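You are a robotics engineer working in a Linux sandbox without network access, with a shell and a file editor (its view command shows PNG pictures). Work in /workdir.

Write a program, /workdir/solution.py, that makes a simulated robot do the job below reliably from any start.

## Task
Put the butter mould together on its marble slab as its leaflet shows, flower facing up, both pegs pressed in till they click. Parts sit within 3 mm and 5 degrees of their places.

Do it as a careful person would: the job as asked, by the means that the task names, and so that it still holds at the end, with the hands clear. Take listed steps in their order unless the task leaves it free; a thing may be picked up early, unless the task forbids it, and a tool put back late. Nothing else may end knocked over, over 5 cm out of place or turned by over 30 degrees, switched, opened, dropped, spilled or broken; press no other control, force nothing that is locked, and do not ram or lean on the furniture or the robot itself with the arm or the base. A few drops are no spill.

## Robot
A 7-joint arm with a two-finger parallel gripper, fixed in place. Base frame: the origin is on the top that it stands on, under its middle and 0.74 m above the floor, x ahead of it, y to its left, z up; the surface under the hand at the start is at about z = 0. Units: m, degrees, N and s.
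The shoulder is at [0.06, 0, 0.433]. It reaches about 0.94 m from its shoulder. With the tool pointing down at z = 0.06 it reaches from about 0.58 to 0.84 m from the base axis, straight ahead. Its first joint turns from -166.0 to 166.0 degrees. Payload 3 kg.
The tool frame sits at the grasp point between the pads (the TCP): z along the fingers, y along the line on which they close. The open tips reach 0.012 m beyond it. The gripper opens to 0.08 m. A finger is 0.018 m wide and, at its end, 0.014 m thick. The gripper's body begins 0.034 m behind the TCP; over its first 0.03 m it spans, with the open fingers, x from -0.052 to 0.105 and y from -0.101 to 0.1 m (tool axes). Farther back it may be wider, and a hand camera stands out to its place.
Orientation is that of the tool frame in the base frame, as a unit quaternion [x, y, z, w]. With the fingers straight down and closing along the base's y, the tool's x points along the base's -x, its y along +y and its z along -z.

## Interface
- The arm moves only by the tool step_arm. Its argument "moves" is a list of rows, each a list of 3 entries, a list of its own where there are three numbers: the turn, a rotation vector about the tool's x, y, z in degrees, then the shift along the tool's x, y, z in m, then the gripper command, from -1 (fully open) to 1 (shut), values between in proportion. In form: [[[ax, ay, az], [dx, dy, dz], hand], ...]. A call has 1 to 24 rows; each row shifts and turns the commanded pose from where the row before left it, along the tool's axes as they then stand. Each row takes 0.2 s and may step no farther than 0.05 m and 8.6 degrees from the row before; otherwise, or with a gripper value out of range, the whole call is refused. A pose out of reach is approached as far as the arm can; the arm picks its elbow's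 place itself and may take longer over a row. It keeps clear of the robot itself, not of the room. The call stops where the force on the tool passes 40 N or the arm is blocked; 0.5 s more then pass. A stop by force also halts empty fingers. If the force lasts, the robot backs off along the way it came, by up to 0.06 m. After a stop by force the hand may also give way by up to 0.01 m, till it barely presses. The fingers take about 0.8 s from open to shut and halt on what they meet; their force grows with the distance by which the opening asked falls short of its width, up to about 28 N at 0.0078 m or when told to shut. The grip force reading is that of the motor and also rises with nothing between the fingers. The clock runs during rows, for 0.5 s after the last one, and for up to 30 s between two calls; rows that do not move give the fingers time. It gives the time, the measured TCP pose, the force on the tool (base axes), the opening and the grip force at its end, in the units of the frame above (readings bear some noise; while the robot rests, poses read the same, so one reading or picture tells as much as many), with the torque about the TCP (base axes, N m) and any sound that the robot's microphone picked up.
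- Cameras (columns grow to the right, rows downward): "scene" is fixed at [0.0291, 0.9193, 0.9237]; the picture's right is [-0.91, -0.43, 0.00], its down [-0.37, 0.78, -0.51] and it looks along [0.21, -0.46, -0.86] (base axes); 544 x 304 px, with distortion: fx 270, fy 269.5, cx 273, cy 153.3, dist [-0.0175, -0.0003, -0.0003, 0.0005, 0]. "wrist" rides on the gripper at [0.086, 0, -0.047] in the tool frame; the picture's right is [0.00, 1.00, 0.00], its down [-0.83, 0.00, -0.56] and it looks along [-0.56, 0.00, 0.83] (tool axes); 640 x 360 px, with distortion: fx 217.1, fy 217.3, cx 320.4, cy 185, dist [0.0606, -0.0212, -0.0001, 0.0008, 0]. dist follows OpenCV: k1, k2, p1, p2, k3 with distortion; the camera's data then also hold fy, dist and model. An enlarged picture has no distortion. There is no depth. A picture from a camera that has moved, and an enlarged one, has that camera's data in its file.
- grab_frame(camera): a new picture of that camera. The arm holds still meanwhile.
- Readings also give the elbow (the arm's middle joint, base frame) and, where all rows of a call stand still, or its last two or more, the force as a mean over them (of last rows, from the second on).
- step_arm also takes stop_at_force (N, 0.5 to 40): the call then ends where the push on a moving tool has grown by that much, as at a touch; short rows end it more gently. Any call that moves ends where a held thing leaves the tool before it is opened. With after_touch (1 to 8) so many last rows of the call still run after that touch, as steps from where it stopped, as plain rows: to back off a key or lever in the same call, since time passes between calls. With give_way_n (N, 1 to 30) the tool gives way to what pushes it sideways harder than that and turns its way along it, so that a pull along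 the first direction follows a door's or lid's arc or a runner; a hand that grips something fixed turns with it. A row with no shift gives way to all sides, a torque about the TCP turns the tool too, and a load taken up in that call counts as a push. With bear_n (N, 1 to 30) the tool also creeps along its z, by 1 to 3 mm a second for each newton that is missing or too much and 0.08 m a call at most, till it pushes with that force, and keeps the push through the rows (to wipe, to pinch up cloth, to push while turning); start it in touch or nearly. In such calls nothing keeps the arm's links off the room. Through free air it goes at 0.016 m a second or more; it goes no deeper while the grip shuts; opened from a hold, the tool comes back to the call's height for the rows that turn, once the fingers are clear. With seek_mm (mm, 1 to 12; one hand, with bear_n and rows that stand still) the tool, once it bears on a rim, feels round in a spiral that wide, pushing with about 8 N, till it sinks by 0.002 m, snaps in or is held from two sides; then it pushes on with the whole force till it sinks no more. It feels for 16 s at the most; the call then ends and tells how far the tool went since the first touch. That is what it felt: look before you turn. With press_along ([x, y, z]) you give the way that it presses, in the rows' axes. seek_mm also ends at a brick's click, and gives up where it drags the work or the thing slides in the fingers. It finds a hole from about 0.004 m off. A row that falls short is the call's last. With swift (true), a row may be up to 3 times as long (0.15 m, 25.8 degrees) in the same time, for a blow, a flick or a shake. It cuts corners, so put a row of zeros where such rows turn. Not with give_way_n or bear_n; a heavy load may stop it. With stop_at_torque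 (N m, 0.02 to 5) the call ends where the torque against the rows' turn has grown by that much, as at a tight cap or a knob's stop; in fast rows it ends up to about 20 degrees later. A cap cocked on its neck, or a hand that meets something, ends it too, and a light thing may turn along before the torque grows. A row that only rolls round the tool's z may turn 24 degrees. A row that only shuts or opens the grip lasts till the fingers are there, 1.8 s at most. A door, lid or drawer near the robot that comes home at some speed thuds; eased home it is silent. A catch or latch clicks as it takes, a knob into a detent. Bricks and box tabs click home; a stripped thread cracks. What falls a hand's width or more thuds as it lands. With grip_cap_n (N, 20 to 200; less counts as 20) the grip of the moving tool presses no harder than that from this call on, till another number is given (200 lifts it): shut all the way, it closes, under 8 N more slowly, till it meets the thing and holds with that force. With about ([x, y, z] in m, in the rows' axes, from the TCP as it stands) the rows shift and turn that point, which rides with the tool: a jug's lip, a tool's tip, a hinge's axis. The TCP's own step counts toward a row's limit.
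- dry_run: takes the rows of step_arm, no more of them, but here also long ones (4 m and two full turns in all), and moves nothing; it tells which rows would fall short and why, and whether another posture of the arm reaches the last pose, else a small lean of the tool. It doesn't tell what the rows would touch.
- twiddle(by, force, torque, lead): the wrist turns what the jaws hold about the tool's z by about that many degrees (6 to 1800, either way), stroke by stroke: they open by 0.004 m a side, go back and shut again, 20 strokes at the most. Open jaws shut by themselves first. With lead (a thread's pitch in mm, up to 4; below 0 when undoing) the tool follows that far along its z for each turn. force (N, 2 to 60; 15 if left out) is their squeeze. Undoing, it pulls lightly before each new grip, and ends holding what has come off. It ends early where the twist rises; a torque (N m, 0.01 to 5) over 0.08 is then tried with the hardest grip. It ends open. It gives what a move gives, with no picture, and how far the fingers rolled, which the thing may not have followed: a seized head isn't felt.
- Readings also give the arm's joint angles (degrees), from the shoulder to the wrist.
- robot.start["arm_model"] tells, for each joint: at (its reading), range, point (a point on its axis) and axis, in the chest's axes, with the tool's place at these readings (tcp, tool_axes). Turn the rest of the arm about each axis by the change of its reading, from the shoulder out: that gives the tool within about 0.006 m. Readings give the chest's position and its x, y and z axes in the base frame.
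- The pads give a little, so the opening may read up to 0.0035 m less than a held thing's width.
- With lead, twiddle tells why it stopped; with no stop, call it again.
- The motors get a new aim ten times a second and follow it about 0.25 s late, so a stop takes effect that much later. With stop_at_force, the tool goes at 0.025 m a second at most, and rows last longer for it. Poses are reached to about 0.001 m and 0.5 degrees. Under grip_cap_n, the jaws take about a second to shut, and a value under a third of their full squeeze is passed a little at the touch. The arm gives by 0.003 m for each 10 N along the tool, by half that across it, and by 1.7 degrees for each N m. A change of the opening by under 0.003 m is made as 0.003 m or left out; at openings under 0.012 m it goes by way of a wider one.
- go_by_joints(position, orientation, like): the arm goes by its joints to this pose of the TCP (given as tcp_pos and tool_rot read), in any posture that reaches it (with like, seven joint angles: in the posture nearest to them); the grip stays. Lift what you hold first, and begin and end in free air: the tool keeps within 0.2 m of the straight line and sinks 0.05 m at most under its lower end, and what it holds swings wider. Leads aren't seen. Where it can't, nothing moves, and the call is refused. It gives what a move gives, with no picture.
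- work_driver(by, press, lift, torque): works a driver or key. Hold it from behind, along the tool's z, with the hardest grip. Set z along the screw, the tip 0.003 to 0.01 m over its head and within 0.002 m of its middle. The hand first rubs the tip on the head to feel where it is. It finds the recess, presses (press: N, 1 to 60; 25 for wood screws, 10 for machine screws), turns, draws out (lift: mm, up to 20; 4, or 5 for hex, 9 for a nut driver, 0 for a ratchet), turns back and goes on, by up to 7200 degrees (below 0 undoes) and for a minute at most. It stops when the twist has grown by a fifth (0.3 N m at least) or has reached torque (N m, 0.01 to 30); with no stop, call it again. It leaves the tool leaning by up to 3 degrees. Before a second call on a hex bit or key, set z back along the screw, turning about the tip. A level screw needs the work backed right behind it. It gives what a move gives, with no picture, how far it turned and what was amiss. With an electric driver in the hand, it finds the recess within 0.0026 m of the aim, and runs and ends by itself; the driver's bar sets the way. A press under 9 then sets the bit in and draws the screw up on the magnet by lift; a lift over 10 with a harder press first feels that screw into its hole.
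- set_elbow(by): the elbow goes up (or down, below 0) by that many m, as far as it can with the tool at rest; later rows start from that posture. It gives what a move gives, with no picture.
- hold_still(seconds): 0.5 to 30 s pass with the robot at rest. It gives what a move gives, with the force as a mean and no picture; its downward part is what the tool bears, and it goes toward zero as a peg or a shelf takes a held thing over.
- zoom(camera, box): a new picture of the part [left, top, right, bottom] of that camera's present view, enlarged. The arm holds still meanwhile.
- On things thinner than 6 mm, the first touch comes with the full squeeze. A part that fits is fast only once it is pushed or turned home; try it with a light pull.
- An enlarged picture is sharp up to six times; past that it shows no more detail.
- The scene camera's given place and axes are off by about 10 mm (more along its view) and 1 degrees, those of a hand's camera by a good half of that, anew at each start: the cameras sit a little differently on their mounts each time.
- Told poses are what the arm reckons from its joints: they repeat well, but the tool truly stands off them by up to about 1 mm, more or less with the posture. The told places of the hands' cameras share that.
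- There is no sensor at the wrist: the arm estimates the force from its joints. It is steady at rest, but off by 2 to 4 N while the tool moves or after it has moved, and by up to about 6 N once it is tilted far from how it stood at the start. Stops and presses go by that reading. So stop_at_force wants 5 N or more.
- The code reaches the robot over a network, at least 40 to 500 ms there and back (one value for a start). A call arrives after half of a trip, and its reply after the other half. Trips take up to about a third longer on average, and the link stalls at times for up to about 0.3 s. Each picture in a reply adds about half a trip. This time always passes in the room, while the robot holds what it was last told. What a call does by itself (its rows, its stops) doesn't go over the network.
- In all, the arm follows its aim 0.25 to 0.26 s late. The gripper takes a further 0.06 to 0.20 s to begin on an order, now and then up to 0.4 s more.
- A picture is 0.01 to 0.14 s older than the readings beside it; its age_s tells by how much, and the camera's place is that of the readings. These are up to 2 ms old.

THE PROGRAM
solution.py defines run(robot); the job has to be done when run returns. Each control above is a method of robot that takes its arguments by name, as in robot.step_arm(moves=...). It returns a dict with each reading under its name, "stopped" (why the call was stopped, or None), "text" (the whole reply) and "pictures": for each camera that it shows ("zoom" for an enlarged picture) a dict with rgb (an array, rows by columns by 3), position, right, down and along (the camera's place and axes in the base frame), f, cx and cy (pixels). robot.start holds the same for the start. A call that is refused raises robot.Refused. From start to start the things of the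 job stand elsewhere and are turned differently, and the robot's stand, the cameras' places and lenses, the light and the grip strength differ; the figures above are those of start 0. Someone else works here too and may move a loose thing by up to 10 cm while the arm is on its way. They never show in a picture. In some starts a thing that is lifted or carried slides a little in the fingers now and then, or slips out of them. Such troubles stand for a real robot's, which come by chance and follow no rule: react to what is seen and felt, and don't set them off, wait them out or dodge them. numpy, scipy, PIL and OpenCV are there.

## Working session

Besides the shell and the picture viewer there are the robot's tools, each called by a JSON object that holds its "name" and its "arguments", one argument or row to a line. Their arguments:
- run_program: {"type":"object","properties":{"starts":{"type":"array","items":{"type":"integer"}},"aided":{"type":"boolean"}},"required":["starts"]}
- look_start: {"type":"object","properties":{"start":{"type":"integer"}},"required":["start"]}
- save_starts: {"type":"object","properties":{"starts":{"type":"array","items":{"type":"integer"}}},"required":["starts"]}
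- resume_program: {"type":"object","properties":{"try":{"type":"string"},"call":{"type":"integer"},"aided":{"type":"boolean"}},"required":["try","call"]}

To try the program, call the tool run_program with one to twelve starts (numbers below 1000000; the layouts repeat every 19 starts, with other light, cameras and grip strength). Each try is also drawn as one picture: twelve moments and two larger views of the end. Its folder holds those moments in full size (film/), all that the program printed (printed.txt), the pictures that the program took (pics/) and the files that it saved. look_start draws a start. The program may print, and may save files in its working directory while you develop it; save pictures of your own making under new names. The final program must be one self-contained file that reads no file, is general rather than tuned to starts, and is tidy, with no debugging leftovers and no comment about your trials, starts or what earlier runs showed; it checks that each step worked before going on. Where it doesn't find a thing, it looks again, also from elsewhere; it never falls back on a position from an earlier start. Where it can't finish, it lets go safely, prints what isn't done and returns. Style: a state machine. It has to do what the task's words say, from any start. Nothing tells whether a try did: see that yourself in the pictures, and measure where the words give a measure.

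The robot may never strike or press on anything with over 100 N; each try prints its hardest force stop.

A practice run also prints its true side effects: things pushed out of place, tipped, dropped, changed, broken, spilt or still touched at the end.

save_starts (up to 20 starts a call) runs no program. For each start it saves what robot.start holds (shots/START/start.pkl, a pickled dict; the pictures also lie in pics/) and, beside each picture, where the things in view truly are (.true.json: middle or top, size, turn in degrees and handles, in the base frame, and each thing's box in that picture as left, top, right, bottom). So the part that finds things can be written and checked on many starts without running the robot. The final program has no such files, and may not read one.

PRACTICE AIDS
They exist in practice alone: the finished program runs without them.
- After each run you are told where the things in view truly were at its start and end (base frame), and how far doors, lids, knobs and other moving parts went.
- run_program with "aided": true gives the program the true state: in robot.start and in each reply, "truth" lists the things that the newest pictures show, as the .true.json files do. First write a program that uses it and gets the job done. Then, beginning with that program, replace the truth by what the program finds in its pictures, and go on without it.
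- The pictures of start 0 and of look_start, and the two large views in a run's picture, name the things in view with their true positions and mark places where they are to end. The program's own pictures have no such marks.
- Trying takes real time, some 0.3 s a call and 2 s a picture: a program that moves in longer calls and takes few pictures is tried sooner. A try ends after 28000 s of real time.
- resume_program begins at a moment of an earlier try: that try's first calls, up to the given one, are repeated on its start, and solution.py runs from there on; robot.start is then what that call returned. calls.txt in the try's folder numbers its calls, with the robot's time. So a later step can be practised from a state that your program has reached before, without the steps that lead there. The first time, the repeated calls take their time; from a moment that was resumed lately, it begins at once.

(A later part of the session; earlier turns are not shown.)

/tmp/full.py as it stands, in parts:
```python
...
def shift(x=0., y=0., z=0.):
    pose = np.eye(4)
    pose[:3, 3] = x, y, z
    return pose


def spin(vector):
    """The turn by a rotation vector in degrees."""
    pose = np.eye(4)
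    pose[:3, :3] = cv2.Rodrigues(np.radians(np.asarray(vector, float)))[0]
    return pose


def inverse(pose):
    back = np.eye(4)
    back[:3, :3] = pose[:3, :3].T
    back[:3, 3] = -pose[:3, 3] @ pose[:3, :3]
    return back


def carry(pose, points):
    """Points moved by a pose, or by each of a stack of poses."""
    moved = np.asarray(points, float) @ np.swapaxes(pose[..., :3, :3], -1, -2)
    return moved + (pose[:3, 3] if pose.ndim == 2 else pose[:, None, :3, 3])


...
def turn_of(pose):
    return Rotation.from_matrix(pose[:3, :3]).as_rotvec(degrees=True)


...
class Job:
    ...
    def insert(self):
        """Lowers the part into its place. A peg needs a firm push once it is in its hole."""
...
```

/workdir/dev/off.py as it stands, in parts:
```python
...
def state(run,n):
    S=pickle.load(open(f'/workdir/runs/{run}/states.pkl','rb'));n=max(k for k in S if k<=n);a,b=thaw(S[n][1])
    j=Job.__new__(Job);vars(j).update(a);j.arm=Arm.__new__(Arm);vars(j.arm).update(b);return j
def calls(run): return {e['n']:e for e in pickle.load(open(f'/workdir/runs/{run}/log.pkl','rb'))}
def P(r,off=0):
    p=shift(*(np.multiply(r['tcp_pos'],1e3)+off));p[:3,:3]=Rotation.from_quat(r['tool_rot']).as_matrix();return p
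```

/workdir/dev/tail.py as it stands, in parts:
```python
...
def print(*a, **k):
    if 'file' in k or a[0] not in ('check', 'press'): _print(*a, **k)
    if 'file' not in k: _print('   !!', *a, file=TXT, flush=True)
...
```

View /tmp/a.png

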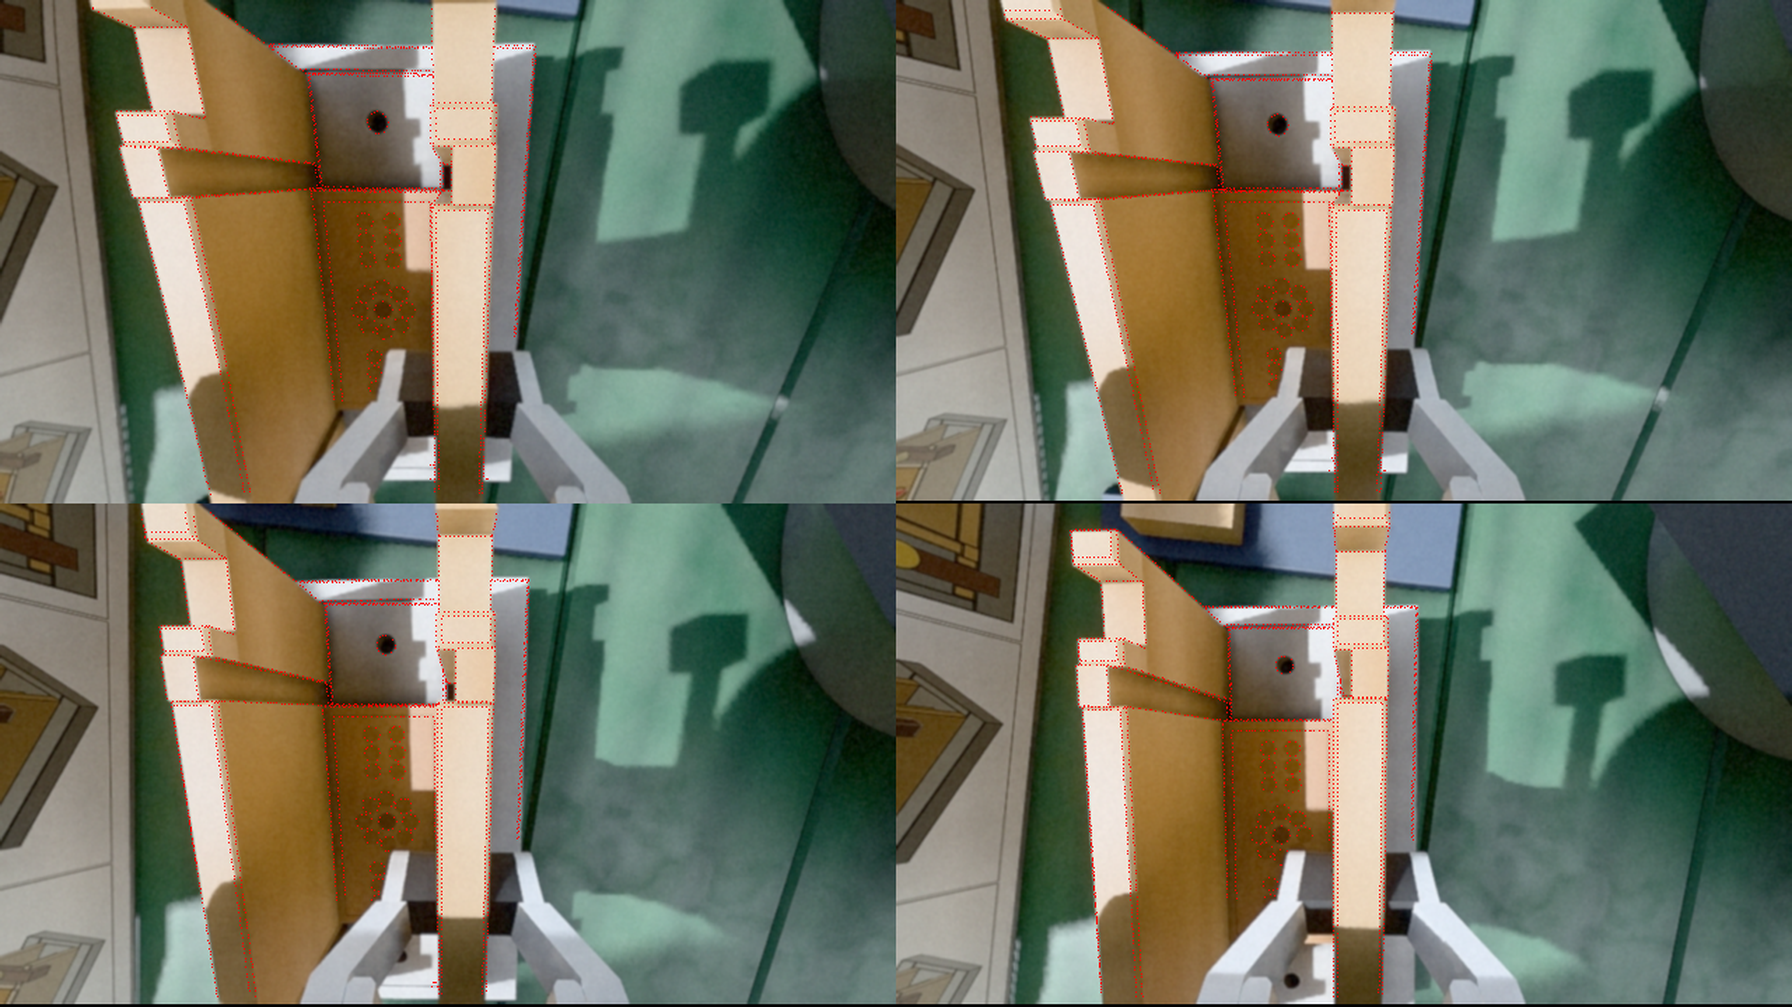

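```bash
cd /workdir && cat > dev/x3.py <<'E'
# x3.py RUN LO HI: commanded and reached TCP, in the goal's frame
import sys; sys.path.insert(0,'/workdir/dev')
from off import *
run,lo,hi=sys.argv[1],int(sys.argv[2]),int(sys.argv[3])
C=calls(run); j=state(run,lo); off=j.arm.offset
first=min(n for n in C if n>=lo and 'pic' in C[n]); G=C[first]['pic']['goal']; aim=C[first]['pic']['aim']
def loc(p): return carry(inverse(G),p[:3,3]).round(1)
for n in range(first,hi+1):
    e=C[n];r=e['reply']
    if 'pic' in e:
        aim=e['pic']['aim']
        if e['pic']['cam']=='zoom': print(n,'   pic aim',loc(aim),'tool',loc(e['pic']['tool']),'goal',loc(e['pic']['goal']),'held',loc(e['pic']['held'][0][1]) if e['pic']['held'] else '')
    elif e['call']=='step_arm':
        for a,d,g in e['args']['moves']: aim=aim@shift(*np.multiply(d,1e3))@spin(a)
        p=P(r,off); print(n,'to',loc(aim),'at',loc(p),'rot',turn_of(inverse(aim)@p).round(1),'STOP' if r.get('stopped') else '',r['force'],np.round(r['joint angles']).astype(int))
        if r.get('stopped'): aim=p
E
python dev/x3.py 026_start41 117 175
```

```text
118    pic aim [ -0.2   0.1 111. ] tool [  0.5   0.8 110.4] goal [0. 0. 0.] held [ 0.4  0.8 44.4]
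119 to [-1.5 -0.2 90.8] at [-1.2 -0.4 90.5] rot [-0.2  0.2  0. ]  [1.7, 1.4, -1.1] [-10  16  -5 165 -66  19   0]
121    pic aim [-1.5 -0.2 90.8] tool [-1.   0.1 90.4] goal [-0.3 -0.2 -0.7] held [-0.4 -0.2 24.2]
122 to [-1.   0.2 77.5] at [-0.6  0.1 76.8] rot [-0.2  0.  -0.1]  [1.6, 1.6, -0.9] [ -9  19  -6 163 -71  17   5]
124    pic aim [-1.   0.2 77.5] tool [-0.6  0.3 76.6] goal [-0.2 -0.3 -0.8] held [ 0.  -0.1 10.5]
125 to [-0.8 -0.  64. ] at [-0.5 -0.  71.9] rot [-0.2 -0.1 -0.3] STOP [0.4, 2.4, 0.0] [ -9  21  -7 162 -72  17   6]
126 to [-0.5 -0.  63.5] at [-0.4  0.2 69.8] rot [-0.  -0.4 -0.1] STOP [0.8, 3.8, 2.6] [ -8  21  -7 162 -74  16   7]
127 to [-0.8  0.2 95. ] at [-1.   0.3 95.8] rot [0.2 0.3 0.4]  [1.2, 1.7, -2.1] [-10  14  -5 166 -66  19   0]
129    pic aim [-0.8  0.1 95. ] tool [-0.9  0.9 95.1] goal [-0.2 -0.4 -1.1] held [-0.3  0.1 29. ]
130 to [-0.6  0.1 90.4] at [-1.2 -0.5 90.6] rot [ 0.2 -0.1  0.5]  [1.2, 1.2, -1.6] [ -9  16  -4 165 -65  22   1]
132    pic aim [-0.6  0.1 90.4] tool [-1.2 -0.  90.8] goal [-0.1 -0.1 -0.5] held [-0.7 -0.9 24.9]
133 to [-0.6  0.3 76.7] at [-1.  -0.7 83.7] rot [0.1 0.  0.5] STOP [0.2, 1.9, -3.3] [ -8  18  -5 164 -66  21   2]
135    pic aim [-0.6  0.2 83.7] tool [-0.8 -0.2 83.4] goal [-0.3 -0.4 -0.9] held [-0.2 -1.  17.7]
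136 to [-0.4  0.3 76.6] at [-1.1  0.1 76. ] rot [0.3 0.1 0.3]  [1.3, 1.6, -2.4] [ -8  20  -5 163 -68  21   5]
138    pic aim [-0.4  0.3 76.6] tool [-1.1  0.1 76.1] goal [-0.  -0.5 -1.3] held [-0.9 -0.9 10.3]
139 to [-0.2 -0.1 63.1] at [-0.6 -0.1 73.2] rot [0.3 0.3 0.3] STOP [2.1, 1.7, -0.8] [ -7  20  -6 162 -69  21   6]
140 to [-0.5 -0.1 62.9] at [-0.8  0.2 72.5] rot [0. 0. 0.] STOP [2.3, 1.4, -1.4] [ -7  21  -6 162 -69  21   6]
141 to [-0.9  0.1 94.4] at [-1.4 -0.1 93.9] rot [-0.  -0.3  0.1]  [1.8, 0.2, -0.1] [ -9  15  -4 165 -63  22  -1]
143    pic aim [-0.6 -0.2 94.4] tool [-1.2  0.2 94.5] goal [-0.  -0.9 -1.3] held [-0.3 -0.6 28.8]
144 to [ 0.8  0.2 89.6] at [ 0.6 -0.1 90.1] rot [ 0.1 -0.3 -0.2]  [1.1, -0.4, -1.2] [ -7  16  -3 164 -62  25   0]
146    pic aim [ 0.8  0.2 89.6] tool [ 0.6  0.3 89.9] goal [-0.  -0.5 -1. ] held [ 1.3 -0.6 24.2]
147 to [ 0.6  0.  76.5] at [ 0.4  0.3 76.8] rot [ 0.  -0.5  0.1]  [1.4, 0.7, -1.1] [ -7  20  -4 162 -65  23   4]
149    pic aim [ 0.6  0.  76.5] tool [ 0.2  0.4 76.2] goal [-0.2 -0.8 -1. ] held [ 1.  -0.4 10.5]
150 to [ 0.8 -0.4 62.6] at [-0.  -0.1 72.9] rot [-0.1 -0.5  0.1] STOP [0.8, -0.7, 6.1] [ -7  21  -5 162 -66  23   5]
151 to [ 0.  -0.2 62.5] at [-0.6 -0.1 72.1] rot [ 0.1 -0.2 -0.1] STOP [0.4, -0.1, 4.5] [ -7  21  -5 162 -67  22   5]
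152 to [-0.1 -0.1 94. ] at [ 0.5  0.1 94.7] rot [-0.4  0.8 -0.1]  [2.0, 0.1, -1.4] [ -8  15  -2 164 -60  26  -2]
154    pic aim [ 0.5 -0.2 94. ] tool [ 0.9  0.6 94.2] goal [-0.1 -1.  -1.6] held [ 0.8  0.1 28.5]
155 to [-1.7 -0.2 89.4] at [-1.5 -0.1 89.7] rot [-0.   0.1 -0.6]  [3.0, 1.2, -1.5] [ -7  16  -3 164 -61  26   0]
157    pic aim [-1.7 -0.2 89.4] tool [-1.5  0.1 89.8] goal [-0.1 -0.7 -1.3] held [-1.  -0.6 24. ]
158 to [-1.8  0.1 76.4] at [-1.7  0.4 76.9] rot [ 0.   0.3 -0.5]  [1.6, 1.3, -2.2] [ -6  20  -4 162 -64  26   3]
160    pic aim [-1.8  0.1 76.4] tool [-1.9  0.8 76.4] goal [-0.3 -0.7 -1.3] held [-2.  -0.  10.6]
161 to [-1.7 -0.4 76.1] at [-1.9 -0.2 76.2] rot [-0.2  0.4 -0. ]  [2.0, 0.8, -2.0] [ -6  20  -4 162 -64  26   3]
163    pic aim [-1.7 -0.4 76.1] tool [-1.7 -0.3 76. ] goal [-0.3 -1.1 -1.6] held [-1.7 -1.1 10.3]
164 to [-1.6 -0.3 62.6] at [-1.5 -0.4 72.9] rot [-0.2  0.1  0.1] STOP [0.3, 0.5, -3.6] [ -6  21  -4 161 -65  25   4]
165 to [-1.4 -0.4 62.6] at [-1.3 -0.1 71.5] rot [0. 0. 0.] STOP [2.1, 0.8, -3.4] [ -6  21  -4 161 -65  25   4]
166 to [-1.6  0.2 94.1] at [-1.9  0.1 94. ] rot [ 0.1  0.  -0.3]  [2.2, 2.0, -2.6] [ -7  15  -3 164 -60  27  -1]
168    pic aim [-1.7 -0.2 94.1] tool [-2.   0.4 93.7] goal [-0.2 -1.1 -1.6] held [-1.6 -0.5 28. ]
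169 to [-0.3  0.6 89.6] at [-0.8  1.3 89.8] rot [ 0.4  0.3 -0.5]  [3.7, 2.7, -1.1] [ -5  17  -2 163 -58  30   0]
171    pic aim [-0.3  0.6 89.6] tool [-0.5  1.7 89.8] goal [-0.3 -1.  -1.4] held [-0.7  0.7 23.9]
172 to [-0.4  0.2 89.1] at [-0.4  0.3 89.4] rot [ 0.2  0.2 -0.2]  [3.9, 2.2, -1.2] [ -6  17  -2 162 -58  30   0]
174    pic aim [-0.4  0.2 89.1] tool [-0.5  0.6 89.3] goal [-0.4 -1.1 -1.4] held [-0.6 -0.5 23.7]
175 to [-0.5  0.6 76. ] at [-0.8  0.9 75.9] rot [ 0.   0.2 -0. ]  [1.5, 1.6, -2.7] [ -5  20  -3 161 -61  29   3]
```

```bash
cd /workdir && cat > dev/exp_head.py <<'E'
import numpy as np, math
from scipy.spatial.transform import Rotation as Ro
def show(tag, r):
    T = r.get('truth') or []
    T = T if isinstance(T, list) else T['things']
    print(tag, np.round(np.array(r['tcp_pos']) * 1e3, 1), r['force'], (r.get('stopped') or '')[:40], r.get('heard') or '', 't', r['t'],
          [(np.round(np.array(t['centre']) * 1e3).astype(int).tolist(), t.get('yaw'), t.get('tilt')) for t in T if WHAT in t['name'] and abs(t['centre'][0] - r['tcp_pos'][0]) < .02])
    return r
def rows(r, pts, grip=1.):
    """pts: (dx, dy, dz, yaw) offsets in base axes from the present aim"""
    R = Ro.from_quat(r['tool_rot']); out = []; last = np.zeros(4)
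    for p in np.array(pts, float):
        d = p - last; last = p
        out.append([R.inv().apply([0, 0, d[3]]).tolist(), R.inv().apply(d[:3] / 1e3).tolist(), grip])
    return out
def down(r): return Ro.from_quat(r['tool_rot']).inv().apply([0, 0, -1]).tolist()
WHAT = 'long'
E
cat dev/exp_head.py > solution.py; cat >> solution.py <<'E'
def run(robot):
    r = show('start', robot.start)
    pts = [(1.6 * s * math.cos(a), 1.6 * s * math.sin(a), 0, .7 * s * math.sin(a * .75)) for i in range(1, 25) for a, s in [(i * math.pi / 4, min(1, i / 4, (24 - i) / 6))]]
    r = show('dither', robot.step_arm(moves=rows(r, pts), bear_n=7, press_along=down(r)))
    print(r['text'][:400])
    r = show('open', robot.step_arm(moves=rows(r, [(0, 0, 0, 0)] * 2, 0.)))
E
```

```text
(no output)
```

{"name": "resume_program", "arguments": {
  "try": "026_start41",
  "call": 125,
  "aided": true
}}

```text
start 41: the program ran to its end; ended at 317 s after 2 calls; force stops 0; side effects: none; picture: runs/027_start41/film.png
truly, at the start (base frame, m): grooved marble slab middle [0.325, -0.078, 0.012], turned -128.0 degrees; long mould board middle [0.54, 0.101, 0.047], turned -134.0 degrees; short mould board middle [0.536, 0.183, 0.043], turned -134.0 degrees; walnut yoke middle [0.113, -0.283, 0.022], turned -135.0 degrees; long mould board middle [0.583, 0.059, 0.047], turned 46.0 degrees; short mould board middle [0.459, 0.104, 0.043], turned -134.0 degrees; walnut yoke middle [0.078, -0.318, 0.022], turned -135.0 degrees; carved flower print middle [0.168, -0.2, 0.015], turned -135.0 degrees; butter plunger middle [0.235, -0.267, 0.054], turned -135.0 degrees; boxwood peg middle [0.177, -0.346, 0.06], turned 135.0 degrees; boxwood peg middle [0.141, -0.382, 0.06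], turned 135.0 degrees; butter mould leaflet middle [0.49, -0.269, 0.133], turned -138.0 degrees; mould board rack middle [0.54, 0.101, 0.009], turned -134.0 degrees; mould parts board middle [0.166, -0.272, 0.017], turned -135.0 degrees
truly, at the end (base frame, m): grooved marble slab middle [0.326, -0.078, 0.012], turned -128.0 degrees; long mould board middle [0.301, -0.055, 0.059], turned -128.0 degrees; short mould board middle [0.535, 0.183, 0.043], turned -134.0 degrees; walnut yoke middle [0.113, -0.283, 0.022], turned -135.0 degrees; long mould board middle [0.352, -0.099, 0.055], turned 52.0 degrees; short mould board middle [0.459, 0.104, 0.043], turned -134.0 degrees; walnut yoke middle [0.078, -0.318, 0.022], turned -135.0 degrees; carved flower print middle [0.326, -0.078, 0.027], turned -128.0 degrees; mould parts board middle [0.166, -0.272, 0.017], turned -135.0 degrees; butter mould leaflet middle [0.49, -0.269, 0.133], turned -138.0 degrees; mould board rack middle [0.54, 0.101, 0.009], turned -134.0 degrees
start [299.7 -56.4  87.5] [0.4, 2.4, 0.0] stopped in row 4: the force on the tool   t 309.1 [([300, -56, 61], -128.0, 1)]
dither [299.7 -55.9  85.6] [0.1, 0.5, 9.3]   t 314.9 [([300, -55, 59], -128.0, 2)]
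t: 314.9
tcp_pos: [0.2997, -0.0559, 0.0856]
tool_rot: [-0.427, 0.887, -0.079, -0.157]
force: [0.1, 0.5, 9.3]
torque: [0.02, 0.2, 0.05]
gripper_width: 0.0121
grip_force: 27.9
joint angles: [-7.9, 21.4, -7.6, 162.1, -73.9, 16.5, 8.0]
elbow: [0.248, -0.037, 0.6969]
joints allow a turn about the tool's z of: [220.0, -220.0]
chest position: [-0.0001, -0.0002, 0.4329]
chest axes: [[1.0, 0.0, 0.0001], [0
open [299.7 -55.9  85.6] [1.3, 1.3, 0.0]   t 317.0 [([301, -55, 59], -128.0, 2)]
```

```bash
cd /workdir; ls; wc -l src/*; cat mk.sh; ls runs | tail -20
```

```text
bak
data
dev
mk.sh
mont.py
pics
runs
shots
show_true.py
solution.py
src
start0
   247 src/a_base.py
   261 src/b_shapes.py
   114 src/c_arm.py
   292 src/d_vision.py
   147 src/d_vision_find.py
   104 src/e_route.py
   209 src/f_scene.py
   190 src/g_plan.py
   473 src/h_job.py
  2037 total
#!/bin/bash
# mk.sh dev | final
cd /workdir
if [ "$1" = final ]; then cat src/*.py > solution.py; else cat src/*.py dev/tail.py > solution.py; fi
python -c "import ast;ast.parse(open('solution.py').read())" && wc -l solution.py
025_start18
025_start20
025_start22
025_start26
025_start37
025_start5
025_start9
026_start15
026_start20
026_start26
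026_start39
026_start41
026_start43
026_start45
026_start47
026_start50
026_start51
026_start53
026_start56
027_start41
```

```bash
cd /workdir; cat src/a_base.py src/b_shapes.py
```

```text
"""Puts the butter mould together on its marble slab, in the order of its leaflet.

Lengths are in mm, angles in degrees, forces in N. A pose is a 4 x 4 matrix. A part's own frame has
its origin in the middle of its foot, x along its length and z up.
"""
import itertools
import math
import time
from contextlib import suppress
from dataclasses import dataclass
from functools import cache, cached_property

import cv2
import numpy as np
from scipy.optimize import least_squares
from scipy.sparse.csgraph import dijkstra
from scipy.spatial import ConvexHull
from scipy.spatial.transform import Rotation

X, Y, Z = np.eye(3)


class Trouble(Exception):
    """A step did not work out; the text says how."""


class NoWay(Trouble):
    """The arm cannot get to a pose."""


class Stuck(Trouble):
    """Something is wrong at the mould."""


class SlabLost(Trouble):
    """The pictures do not show the slab where it should be."""


class Upset(Trouble):
    """Things near the hand may have moved."""


class Slipped(Upset):
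    """The part has left the fingers."""


# ---------------------------------------------------------------------------------------- poses

def shift(x=0., y=0., z=0.):
    pose = np.eye(4)
    pose[:3, 3] = x, y, z
    return pose


def spin(vector):
    """The turn by a rotation vector in degrees."""
    pose = np.eye(4)
    pose[:3, :3] = cv2.Rodrigues(np.radians(np.asarray(vector, float)))[0]
    return pose


def inverse(pose):
    back = np.eye(4)
    back[:3, :3] = pose[:3, :3].T
    back[:3, 3] = -pose[:3, 3] @ pose[:3, :3]
    return back


def carry(pose, points):
    """Points moved by a pose, or by each of a stack of poses."""
    moved = np.asarray(points, float) @ np.swapaxes(pose[..., :3, :3], -1, -2)
    return moved + (pose[:3, 3] if pose.ndim == 2 else pose[:, None, :3, 3])


def placed(pose, position):
    """The same orientation at another position."""
    pose = pose.copy()
    pose[:3, 3] = position
    return pose


def turn_of(pose):
    return Rotation.from_matrix(pose[:3, :3]).as_rotvec(degrees=True)


def apart(a, b):
    """The distance and the angle between two poses."""
    step = inverse(a) @ b
    return np.linalg.norm(step[:3, 3]), np.linalg.norm(turn_of(step))


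def between(a, b, share):
    return placed(a @ spin(share * turn_of(inverse(a) @ b)), a[:3, 3] + share * (b[:3, 3] - a[:3, 3]))


def unit(vectors):
    vectors = np.asarray(vectors, float)
    return vectors / (np.linalg.norm(vectors, axis=-1, keepdims=True) + 1e-12)


def grid(*spans):
    return np.array(list(itertools.product(*spans)), float)


def wrapped(angle):
    return (angle + 180) % 360 - 180


def heading(vector):
    return math.degrees(math.atan2(vector[1], vector[0]))


def towards(angle):
    return np.array([math.cos(math.radians(angle)), math.sin(math.radians(angle)), 0.])


def slant(direction):
    """The angle between a direction and straight up."""
    return math.degrees(math.acos(np.clip(direction[2], -1, 1)))


def swing(start, end):
    """The rotation vector of the shortest turn from one direction to another."""
    axis = np.cross(start, end)
    return unit(axis) * math.degrees(math.atan2(np.linalg.norm(axis), start @ end))


def hand_pose(position, yaw, pitch=0.):
    """Fingers down, camera on the side opposite to the yaw; a positive pitch raises the camera."""
    return shift(*position) @ spin(yaw * Z) @ spin((180 + pitch) * Y)


# ----------------------------------------------------------------------------------- kinematics

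SHOULDER = np.array([60., 0., 433.])
UPPER_ARM = np.array([82.5, 0., 316.])
FOREARM = np.array([-82.5, 0., 384.])
WRIST_TO_TCP = np.array([-88., 0., 207.])
JOINTS = (SHOULDER, 2), (0 * Z, 1), (0 * Z, 2), (UPPER_ARM, 1), (FOREARM, 2), (0 * Z, 1), (WRIST_TO_TCP, 2)
JOINT_LOW = np.array([-164., -99., -164., 30., -164., -33., -209.])
JOINT_HIGH = np.array([164., 99., 164., 174., 164., 179., 119.])

# Points of the robot that it keeps away from its own column and shoulder.
FOREARM_KNOBS = np.array([(0., 0., 0.), (0., 80., 0.), (0., 60., -110.), (0., 0., -230.)])
HAND_KNOBS = np.array([(0., 77., -65.), (0., -73., -65.), (83., 0., -55.), (0., 0., -65.)])
NECK_KNOBS = grid([0], [0], (-100, -140, -180, -215))
GLIDE_STEP = 15.


def azimuth(position):
    return heading(np.asarray(position)[:2] - SHOULDER[:2])


def turns(axis, angles):
    """A stack of rotation matrices about the y (1) or z (2) axis."""
    c, s = np.cos(np.radians(angles)), np.sin(np.radians(angles))
    i, j = (axis + 1) % 3, (axis + 2) % 3
    stack = np.zeros(np.shape(angles) + (3, 3))
    stack[..., axis, axis] = 1
    stack[..., i, i], stack[..., i, j], stack[..., j, i], stack[..., j, j] = c, -s, s, c
    return stack


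def link_frames(joints):
    """The poses of the seven links for rows of joint angles; the last three are forearm, wrist and tool."""
    frames = [np.eye(4)]
    for (offset, axis), angles in zip(JOINTS, joints.T):
        step = np.tile(shift(*offset), (len(joints), 1, 1))
        step[:, :3, :3] = turns(axis, angles)
        frames.append(frames[-1] @ step)
    return frames[1:]


def awkwardness(joints):
    """For rows of joint angles, how near the arm is to its limits and to itself: under 1 is easy."""
    _, shoulder, _, elbow, forearm, _, tool = (shift(*-SHOULDER) @ frames for frames in link_frames(joints))
    room = np.minimum(joints - JOINT_LOW, JOINT_HIGH - joints) / [20, 20, 20, 10, 20, 15, 20]
    elbow_out = np.abs((elbow[:, :3, 3] * unit(np.cross(forearm[:, :3, 3], Z))).sum(1))
    hand, neck = carry(tool, HAND_KNOBS), carry(tool, NECK_KNOBS)
    axle = shoulder[:, None, :3, 1]
    neck -= axle * np.clip((neck * axle).sum(2, keepdims=True), -70, 70)
    gaps = np.column_stack([np.linalg.norm(carry(forearm, FOREARM_KNOBS)[..., :2], axis=2).min(1) - 120,
                            (np.linalg.norm(hand[..., :2], axis=2) - np.interp(hand[..., 2], (-210, -150), (132, 116))).min(1) * 3,
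                            np.linalg.norm(neck, axis=2).min(1) - 135])
    cost = (2 * np.clip(1 - room, 0, None) ** 2).sum(1) + (1.5 * np.clip(1 - gaps / 30, 0, None) ** 2).sum(1)
    cost += (elbow_out / 130) ** 2 + (joints[:, 2] / 55) ** 2 + (joints[:, 4] / 125) ** 2
    return np.where((room.min(1) > .15) & (gaps.min(1) > 0) & (elbow_out < 220) & (elbow[:, 2, 3] > 0), cost, np.inf)


def postures(pose):
    """Sets of joint angles that reach a tool pose and how awkward they are, the easiest first."""
    q7, flipped = grid(np.arange(JOINT_LOW[6] + 3, JOINT_HIGH[6] - 2, 2.), (0, 1)).T
    wrist = pose[:3, :3] @ turns(2, -q7)
    span = pose[:3, 3] - wrist @ WRIST_TO_TCP - SHOULDER
    a, b = np.linalg.norm(UPPER_ARM), np.linalg.norm(FOREARM)
    bend = ((span ** 2).sum(1) - a * a - b * b) / (2 * a * b)
    q4 = np.degrees(np.arccos(np.clip(bend, -1, 1)) + math.acos(UPPER_ARM @ FOREARM / (a * b)))
    from_forearm = turns(1, -q4) @ UPPER_ARM + FOREARM
    from_wrist = np.einsum('nji,nj->ni', wrist, span)
    sine = -from_wrist[:, 1] / from_forearm[:, 0]
    q5 = np.degrees(np.arcsin(np.clip(sine, -1, 1)))
    q5 = np.where(flipped, wrapped(180 - q5), q5)
    q6 = wrapped(np.degrees(np.arctan2(from_forearm[:, 0] * np.cos(np.radians(q5)), from_forearm[:, 2])
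                            - np.arctan2(from_wrist[:, 0], from_wrist[:, 2])))
    upper = wrist @ turns(1, -q6) @ turns(2, -q5) @ turns(1, -q4)
    side = np.sign(upper[:, 0, 2] * span[:, 0] + upper[:, 1, 2] * span[:, 1])
    q1 = np.degrees(np.arctan2(side * upper[:, 1, 2], side * upper[:, 0, 2]))
    q2 = side * np.degrees(np.arccos(np.clip(upper[:, 2, 2], -1, 1)))
    q3 = np.degrees(np.arctan2(side * upper[:, 2, 1], -side * upper[:, 2, 0]))
    joints = np.stack([q1, q2, q3, q4, q5, q6, q7], 1)[(np.abs(bend) < 1) & (np.abs(sine) < 1)]
    costs = awkwardness(joints)
    order = costs.argsort()[:np.isfinite(costs).sum()]
    return joints[order], costs[order]


def glide(joints, way):
    """From rows of joint angles, the postures that follow as the tool is shifted straight by a vector.

    The robot turns its joints as little as it can. With each posture comes its awkwardness, which here
    includes joints that have to race, as that makes the tool stray from its line.
    """
    count = max(1, round(np.linalg.norm(way) / GLIDE_STEP))
    step = np.append(way, [0, 0, 0]) / 1e3 / count

    def rates(joints):
        frames = link_frames(joints)
        axes = np.stack([frame[:, :3, axis] for frame, (_, axis) in zip(frames, JOINTS)], 1)
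        levers = np.stack([(frames[-1] - frame)[:, :3, 3] for frame in frames], 1) / 1e3
        return np.degrees(np.linalg.pinv(np.concatenate([np.cross(axes, levers), axes], 2).transpose(0, 2, 1)) @ step)

    path = [joints]
    for _ in range(count):
        path.append(path[-1] + rates(path[-1] + rates(path[-1]) / 2))
    pace = np.linalg.norm(np.diff(path, axis=0), axis=2) / max(np.linalg.norm(way) / count, 1)
    costs = awkwardness(np.concatenate(path[1:])).reshape(pace.shape) + np.where(pace < 2.5, (pace / .75) ** 2, np.inf)
    return np.array(path[1:]), costs


def posture(pose, ways=()):
    """The easiest joint angles for a tool pose, those at the ends of some straight ways from it, and their cost."""
    joints, costs = postures(pose)
    if not len(joints):
        return None, np.inf
    choice = np.unique(np.geomspace(1, len(joints), 14).astype(int)) - 1
    glides = [glide(joints[choice], way) for way in ways]
    costs = np.max([costs[choice], *(on_the_way.max(0) for _, on_the_way in glides)], 0)
    return np.array([joints[choice], *(path[-1] for path, _ in glides)])[:, costs.argmin()], costs.min()


# ---------------------------------------------------------------------------------------- boxes

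@dataclass
class Boxes:
    """Boxes in space, each with a pose and three half sizes."""
    poses: np.ndarray
    halves: np.ndarray

    @staticmethod
    def around(corner_sets):
        low = np.array([corners.min(0) for corners in corner_sets])
        high = np.array([corners.max(0) for corners in corner_sets])
        return Boxes(np.array([shift(*middle) for middle in (low + high) / 2]), (high - low) / 2)

    def __add__(self, other):
        return Boxes(np.concatenate([self.poses, other.poses]), np.concatenate([self.halves, other.halves]))

    def moved(self, pose):
        return Boxes(pose @ self.poses, self.halves)

    def planes(self):
        normals = np.concatenate([self.poses[:, :3, :3], -self.poses[:, :3, :3]], 2).transpose(0, 2, 1)
        depths = np.einsum('nkj,nj->nk', normals, self.poses[:, :3, 3]) + np.tile(self.halves, 2)
        return np.concatenate([normals, -depths[..., None]], 2)

    def clearance(self, carriers, others, limit=30.):
        """For each pose that carries these boxes, the gap to the other boxes, told up to a limit."""
        poses = carriers[:, None] @ self.poses
        extent = (np.abs(poses[..., :3, :3]) * self.halves[:, None]).sum(-1)
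        other_extent = (np.abs(others.poses[:, :3, :3]) * others.halves[:, None]).sum(-1)
        near = np.ones(poses.shape[:2] + (len(others.poses),), bool)
        for axis in range(3):
            near &= (np.abs(poses[..., axis, 3, None] - others.poses[:, axis, 3])
                     < extent[..., axis, None] + other_extent[:, axis] + limit)
        carrier, own, other = np.nonzero(near)
        a, b = poses[carrier, own], others.poses[other]
        turn = a[:, :3, :3].transpose(0, 2, 1) @ b[:, :3, :3]
        offset = np.einsum('nji,nj->ni', a[:, :3, :3], b[:, :3, 3] - a[:, :3, 3])
        edges = turn.transpose(0, 2, 1)
        axes = np.concatenate([np.broadcast_to(np.eye(3), edges.shape), edges]
                              + [unit(np.cross(axis, edges) + 1e-6) for axis in (X, Y, Z)], 1)
        gap = (np.abs(axes @ offset[..., None]) - np.abs(axes) @ self.halves[own, :, None]
               - np.abs(axes @ turn) @ others.halves[other, :, None])
        least = np.full(len(carriers), limit)
        np.minimum.at(least, carrier, gap[..., 0].max(1, initial=-np.inf))
        return least


def block(x, y, z, chamfer=0.):
    """The corners of a box with a chamfered top; x and y are half widths or spans."""
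    x, y = (sorted(span) if np.ndim(span) else (-span, span) for span in (x, y))
    levels = (0, z[0]), (0, z[1] - chamfer), (chamfer, z[1])
    return np.array([(a, b, height) for inset, height in levels
                     for a in (x[0] + inset, x[1] - inset) for b in (y[0] + inset, y[1] - inset)], float)


def pillar(radius, z):
    """Boxes that together make an upright eight-sided prism."""
    plank = Boxes.around([block(radius, radius * math.tan(math.pi / 8), z)])
    return sum((plank.moved(spin(angle * Z)) for angle in (45, 90, 135)), plank)


def lathe(*profile, x=0., y=0.):
    """The corners of a round, convex body with this profile of (radius, height)."""
    return np.array([radius * towards(angle) + (x, y, height)
                     for radius, height in profile for angle in range(9, 360, 18)])


def mirrored(*bodies, axis=X):
    return [corners * (1 - flip * axis) for corners in bodies for flip in (0, 2)]


# --------------------------------------------------------------------------------------- shapes

def spaced(points, count):
    """An even choice of at most so many points."""
    return points[np.random.default_rng(0).permutation(len(points))[:count]]


class Shape:
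    """A kind of thing: convex bodies, the lines drawn on them, and how it may be taken and put.

    Gates are the heights over its place at which a part is about to pass something closely; drops are
    the heights at which it may be let go.
    """

    def __init__(self, name, colour, bodies, drawing=(), symmetry=2, reversible=False, pinches=(), gates=(), drops=(0.,)):
        self.name, self.colour, self.pinches, self.gates, self.drops = name, colour, pinches, gates, drops
        self.round = symmetry > 2
        self.corners = np.concatenate(bodies)
        ends = [np.eye(4), shift(z=self.corners[:, 2].max()) @ spin(180 * X)][:1 + reversible]
        self.symmetries = np.array([spin(360 / symmetry * i * Z) @ end for end in ends for i in range(symmetry)])
        self.boxes = Boxes.around(bodies)
        hulls = [ConvexHull(corners) for corners in bodies]
        self.planes = [np.unique(hull.equations.round(6), axis=0) for hull in hulls]
        self.size = np.ptp(self.corners, axis=0)
        self.volume = sum(hull.volume for hull in hulls)
        self.sample_volume()
        self.sample_edges(hulls, drawing)

    def depth(self, points):
        """How far points are outside the shape; inside it is below 0."""
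        return np.min([(points @ planes[:, :3].T + planes[:, 3]).max(-1) for planes in self.planes], 0)

    def sample_volume(self):
        rind = max(4., self.size.max() / 25)
        low, high = self.corners.min(0) - 2.5 * rind, self.corners.max(0) + 2.5 * rind
        points = np.random.default_rng(0).uniform(low, high, (12000, 3))
        depth = self.depth(points)
        self.centre = (self.symmetries @ np.append(points[depth < 0].mean(0), 1)).mean(0)[:3]
        self.core = points[depth < -1][:100]
        self.rind = points[(depth > rind) & (depth < 2.5 * rind)]

    def sample_edges(self, hulls, drawing):
        """Points along all edges. A sharp edge shows as a line, any other only as a silhouette."""
        lines = [(loop[i - 1], loop[i], Z, Z, (True, False, 0)) for loop in drawing for i in range(len(loop))]
        for hull in hulls:
            turned = len(hull.points) > 24
            for face, neighbours in enumerate(hull.neighbors):
                for other in neighbours[neighbours > face]:
                    normals = hull.equations[[face, other], :3]
                    fold = normals[0] @ normals[1]
                    if fold < .9999:
                        ends = hull.points[np.intersect1d(hull.simplices[face], hull.simplices[other])]
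                        lines.append((*ends, *normals, (fold < .4 or not turned, True, turned)))
        start, end, first, second, kind = np.array(lines, float).transpose(1, 0, 2)
        self.pitch = max(.8, self.size.max() / 200)
        counts = np.maximum(1, np.linalg.norm(end - start, axis=1) / self.pitch).astype(int)
        line = np.repeat(np.arange(len(lines)), counts)
        share = np.concatenate([(np.arange(count) + .5) / count for count in counts])
        points = start[line] + share[:, None] * (end - start)[line]
        along, first, second = unit(end - start)[line], first[line], second[line]
        sharp, folded, turned = kind[line].T > 0
        buried = sum(self.depth(points + .15 * (a * first + b * np.cross(along, first))) < 0
                     for a, b, _ in map(towards, np.arange(22.5, 360, 45)))
        keep = (buried < 8) & ~(sharp & folded & (np.abs(buried - 4) <= turned))
        self.points, self.along, self.sharp = points[keep], along[keep], sharp[keep]
        self.normals = np.stack([first, second], 1)[keep]
        self.rank = np.arange(keep.sum()) * .618034 % 1

    @cache
    def stances(self, tipping=0.):
        """The poses in which it rests on a level top at the origin and may be tipped so far, the upright one first."""
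        planes = np.unique(ConvexHull(self.corners).equations.round(5), axis=0)
        ups, poses = [], []
        for plane in planes[planes[:, 2].argsort()]:
            up = -plane[:3]
            pose = spin(swing(up, Z) if up[2] > -.999 else 180 * X)
            pose[:3, 3] = -(pose[:3, :3] @ self.centre) * (1, 1, 0) - plane[3] * Z
            spread = max(.4, carry(pose, self.centre)[2] * math.radians(tipping))
            under = carry(inverse(pose), [spread * towards(angle) for angle in range(0, 360, 90)])
            alike = [abs(up[2] - other[2]) < .02 if self.round else (self.symmetries[:, :3, :3] @ up @ other).max() > .98
                     for other in ups]
            if (under @ planes[:, :3].T + planes[:, 3]).max() < .02 and not any(alike):
                ups.append(up)
                poses.append(pose)
        return poses


@dataclass
class Pinch:
    """A way of taking a part: the line on which the jaws close, the width there, the places for the TCP."""
    axis: np.ndarray
    width: float
    places: np.ndarray


def disc(radius, x, y, z):
    return lathe((radius, z), x=x, y=y)


def all_round(width, heights):
    return [Pinch(towards(angle), width, carry(spin(angle * Z), grid([0], both_ways(0, 4.5, 8), heights)))
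            for angle in range(0, 180, 30)]


def both_ways(*values):
    return sorted({sign * value for value in values for sign in (1, -1)})


SLAB = Shape(
    'slab', 'white',
    [block(110, 65, (0, 16)), block(54.4, 27.5, (16, 20)), *mirrored(block(110, (40.3, 65), (16, 24), 1), axis=Y),
     *mirrored(block((100.4, 110), 40.3, (16, 24), 1), block((54.4, 100.4), 27.5, (16, 24), 1))],
    mirrored(disc(4.4, 82, 0, 24)))
PRINT = Shape(
    'flower print', 'wood', [block(54, 27, (0, 14))],
    [disc(4.2, 0, 0, 14), *(disc(3.85, *11.1 * towards(angle)[:2], 14) for angle in range(0, 360, 45)),
     *(disc(3.6, x, y, 14) for x in both_ways(24.4, 32.9, 41.4) for y in (-5.75, 5.75)),
     grid((-49.7, 49.7), (-22.7, 22.7), [14])[[0, 1, 3, 2]]],
    pinches=[Pinch(Y, 54, grid(both_ways(0, 15, 30, 40, 46), [0], (-3, 7, 14, 17.5, 19.5))),
             Pinch(Z, 14, grid(both_ways(0, 20, 42), both_ways(0, 15), [7]))],
    gates=(12,), drops=(0, 2))
LONG_BOARD = Shape(
    'long board', 'wood',
    [block(54.6, 6, (0, 78), 1),
     *mirrored(block((54.6, 65.4), (-2, 6), (0, 78)), block((65.4, 100), 6, (0, 68)),
               block((65.4, 72.6), 6, (68, 78), 1), block((91.4, 100), 6, (68, 78), 1))],
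    symmetry=1,
    pinches=[Pinch(Y, 12, np.concatenate([grid(both_ways(0, 15, 30, 42), [0], (12, 66)),
                                          grid(both_ways(86), [0], (12, 39, 58))])),
             Pinch(Z, 78, grid(both_ways(0, 20, 40), both_ways(0, 8, 11), [39]))],
    gates=(25, 12))
SHORT_BOARD = Shape(
    'short board', 'wood', [block(31.5, 5, (0, 70), 1.2)], reversible=True,
    pinches=[Pinch(Y, 10, grid(both_ways(0, 10, 20), [0], (12, 35, 58, 64))),
             Pinch(X, 63, grid([0], both_ways(0, 9, 12), (12, 35, 58))),
             Pinch(Z, 70, grid(both_ways(0, 20), both_ways(0, 9, 12), [35]))],
    gates=(76,))
YOKE = Shape(
    'yoke', 'wood', [block(53.75, 9, (12, 28)), *mirrored(block((40.2, 53.75), 9, (0, 12)))],
    [disc(4.5, 0, 0, 28)],
    pinches=[Pinch(Y, 18, grid(both_ways(0, 15, 30, 44), [0], (14, 22, 28, 31, 33))),
             Pinch(Z, 16, grid(both_ways(0, 24), both_ways(0, 5, 8), [20]))],
    gates=(28,), drops=(0, 3.5, 5.5))
PEG = Shape(
    'peg', 'wood',
    [lathe((2.5, 0), (4, 1.5), (4, 84)), lathe((9, 84), (9, 96)), lathe((9, 96), (10.5, 99), (10.5, 102.5), (8.5, 105))],
    symmetry=12, pinches=all_round(18, [89]), gates=(90,), drops=(9, 12, 16))
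PLUNGER = Shape(
    'plunger', 'wood',
    [block(54, 27, (0, 14)), lathe((12, 14), (9, 27)), lathe((9, 27), (9, 56)),
     lathe((9, 56), (13, 65), (13, 89), (10, 92))],
    pinches=all_round(26, (76, 80)), gates=(68,))
TRAY = Shape('tray', 'blue', [block(115, 95, (0, 8), 1)])
RAILS = Shape('rails', 'blue', mirrored(block(100, (7, 11), (0, 10)), axis=Y))
HOLDER = Shape('peg holder', 'blue', [lathe((8.5, 0), (8.5, 25))])
LEAFLET = Shape('leaflet', 'white', [np.concatenate([grid((-210, 210), (-96, 96), [0]), grid((-210, 210), [55], [264])])], symmetry=1)
LEAFLET.boxes = (Boxes.around([block(212, 4, (0, 305))]).moved(shift(y=-96) @ spin(-29.8 * X))
                 + Boxes.around([block(210, (0, 96), (0, 160))]))

# The steps of the leaflet: the parts of each step and their places on the slab.
STEPS = [
    (PRINT, [shift(0, 0, 20)]),
    (LONG_BOARD, [half @ shift(0, 33.9, 16) for half in SLAB.symmetries]),
    (SHORT_BOARD, [half @ shift(60, 0, 24) @ spin(90 * Z) for half in SLAB.symmetries]),
    (YOKE, [half @ shift(82, 0, 72) @ spin(90 * Z) for half in SLAB.symmetries]),
    (PEG, [half @ shift(82, 0, 16) for half in SLAB.symmetries]),
    (PLUNGER, [shift(0, 0, 34)]),
]


@dataclass(eq=False)
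class Thing:
    shape: Shape
    pose: np.ndarray
    support: float = 0.

    @property
    def centre(self):
        return carry(self.pose, self.shape.centre)

    @property
    def boxes(self):
        return self.shape.boxes.moved(self.pose)

    @property
    def surroundings(self):
        return carry(self.pose, 1.2 * self.shape.corners - .2 * self.shape.centre)
```

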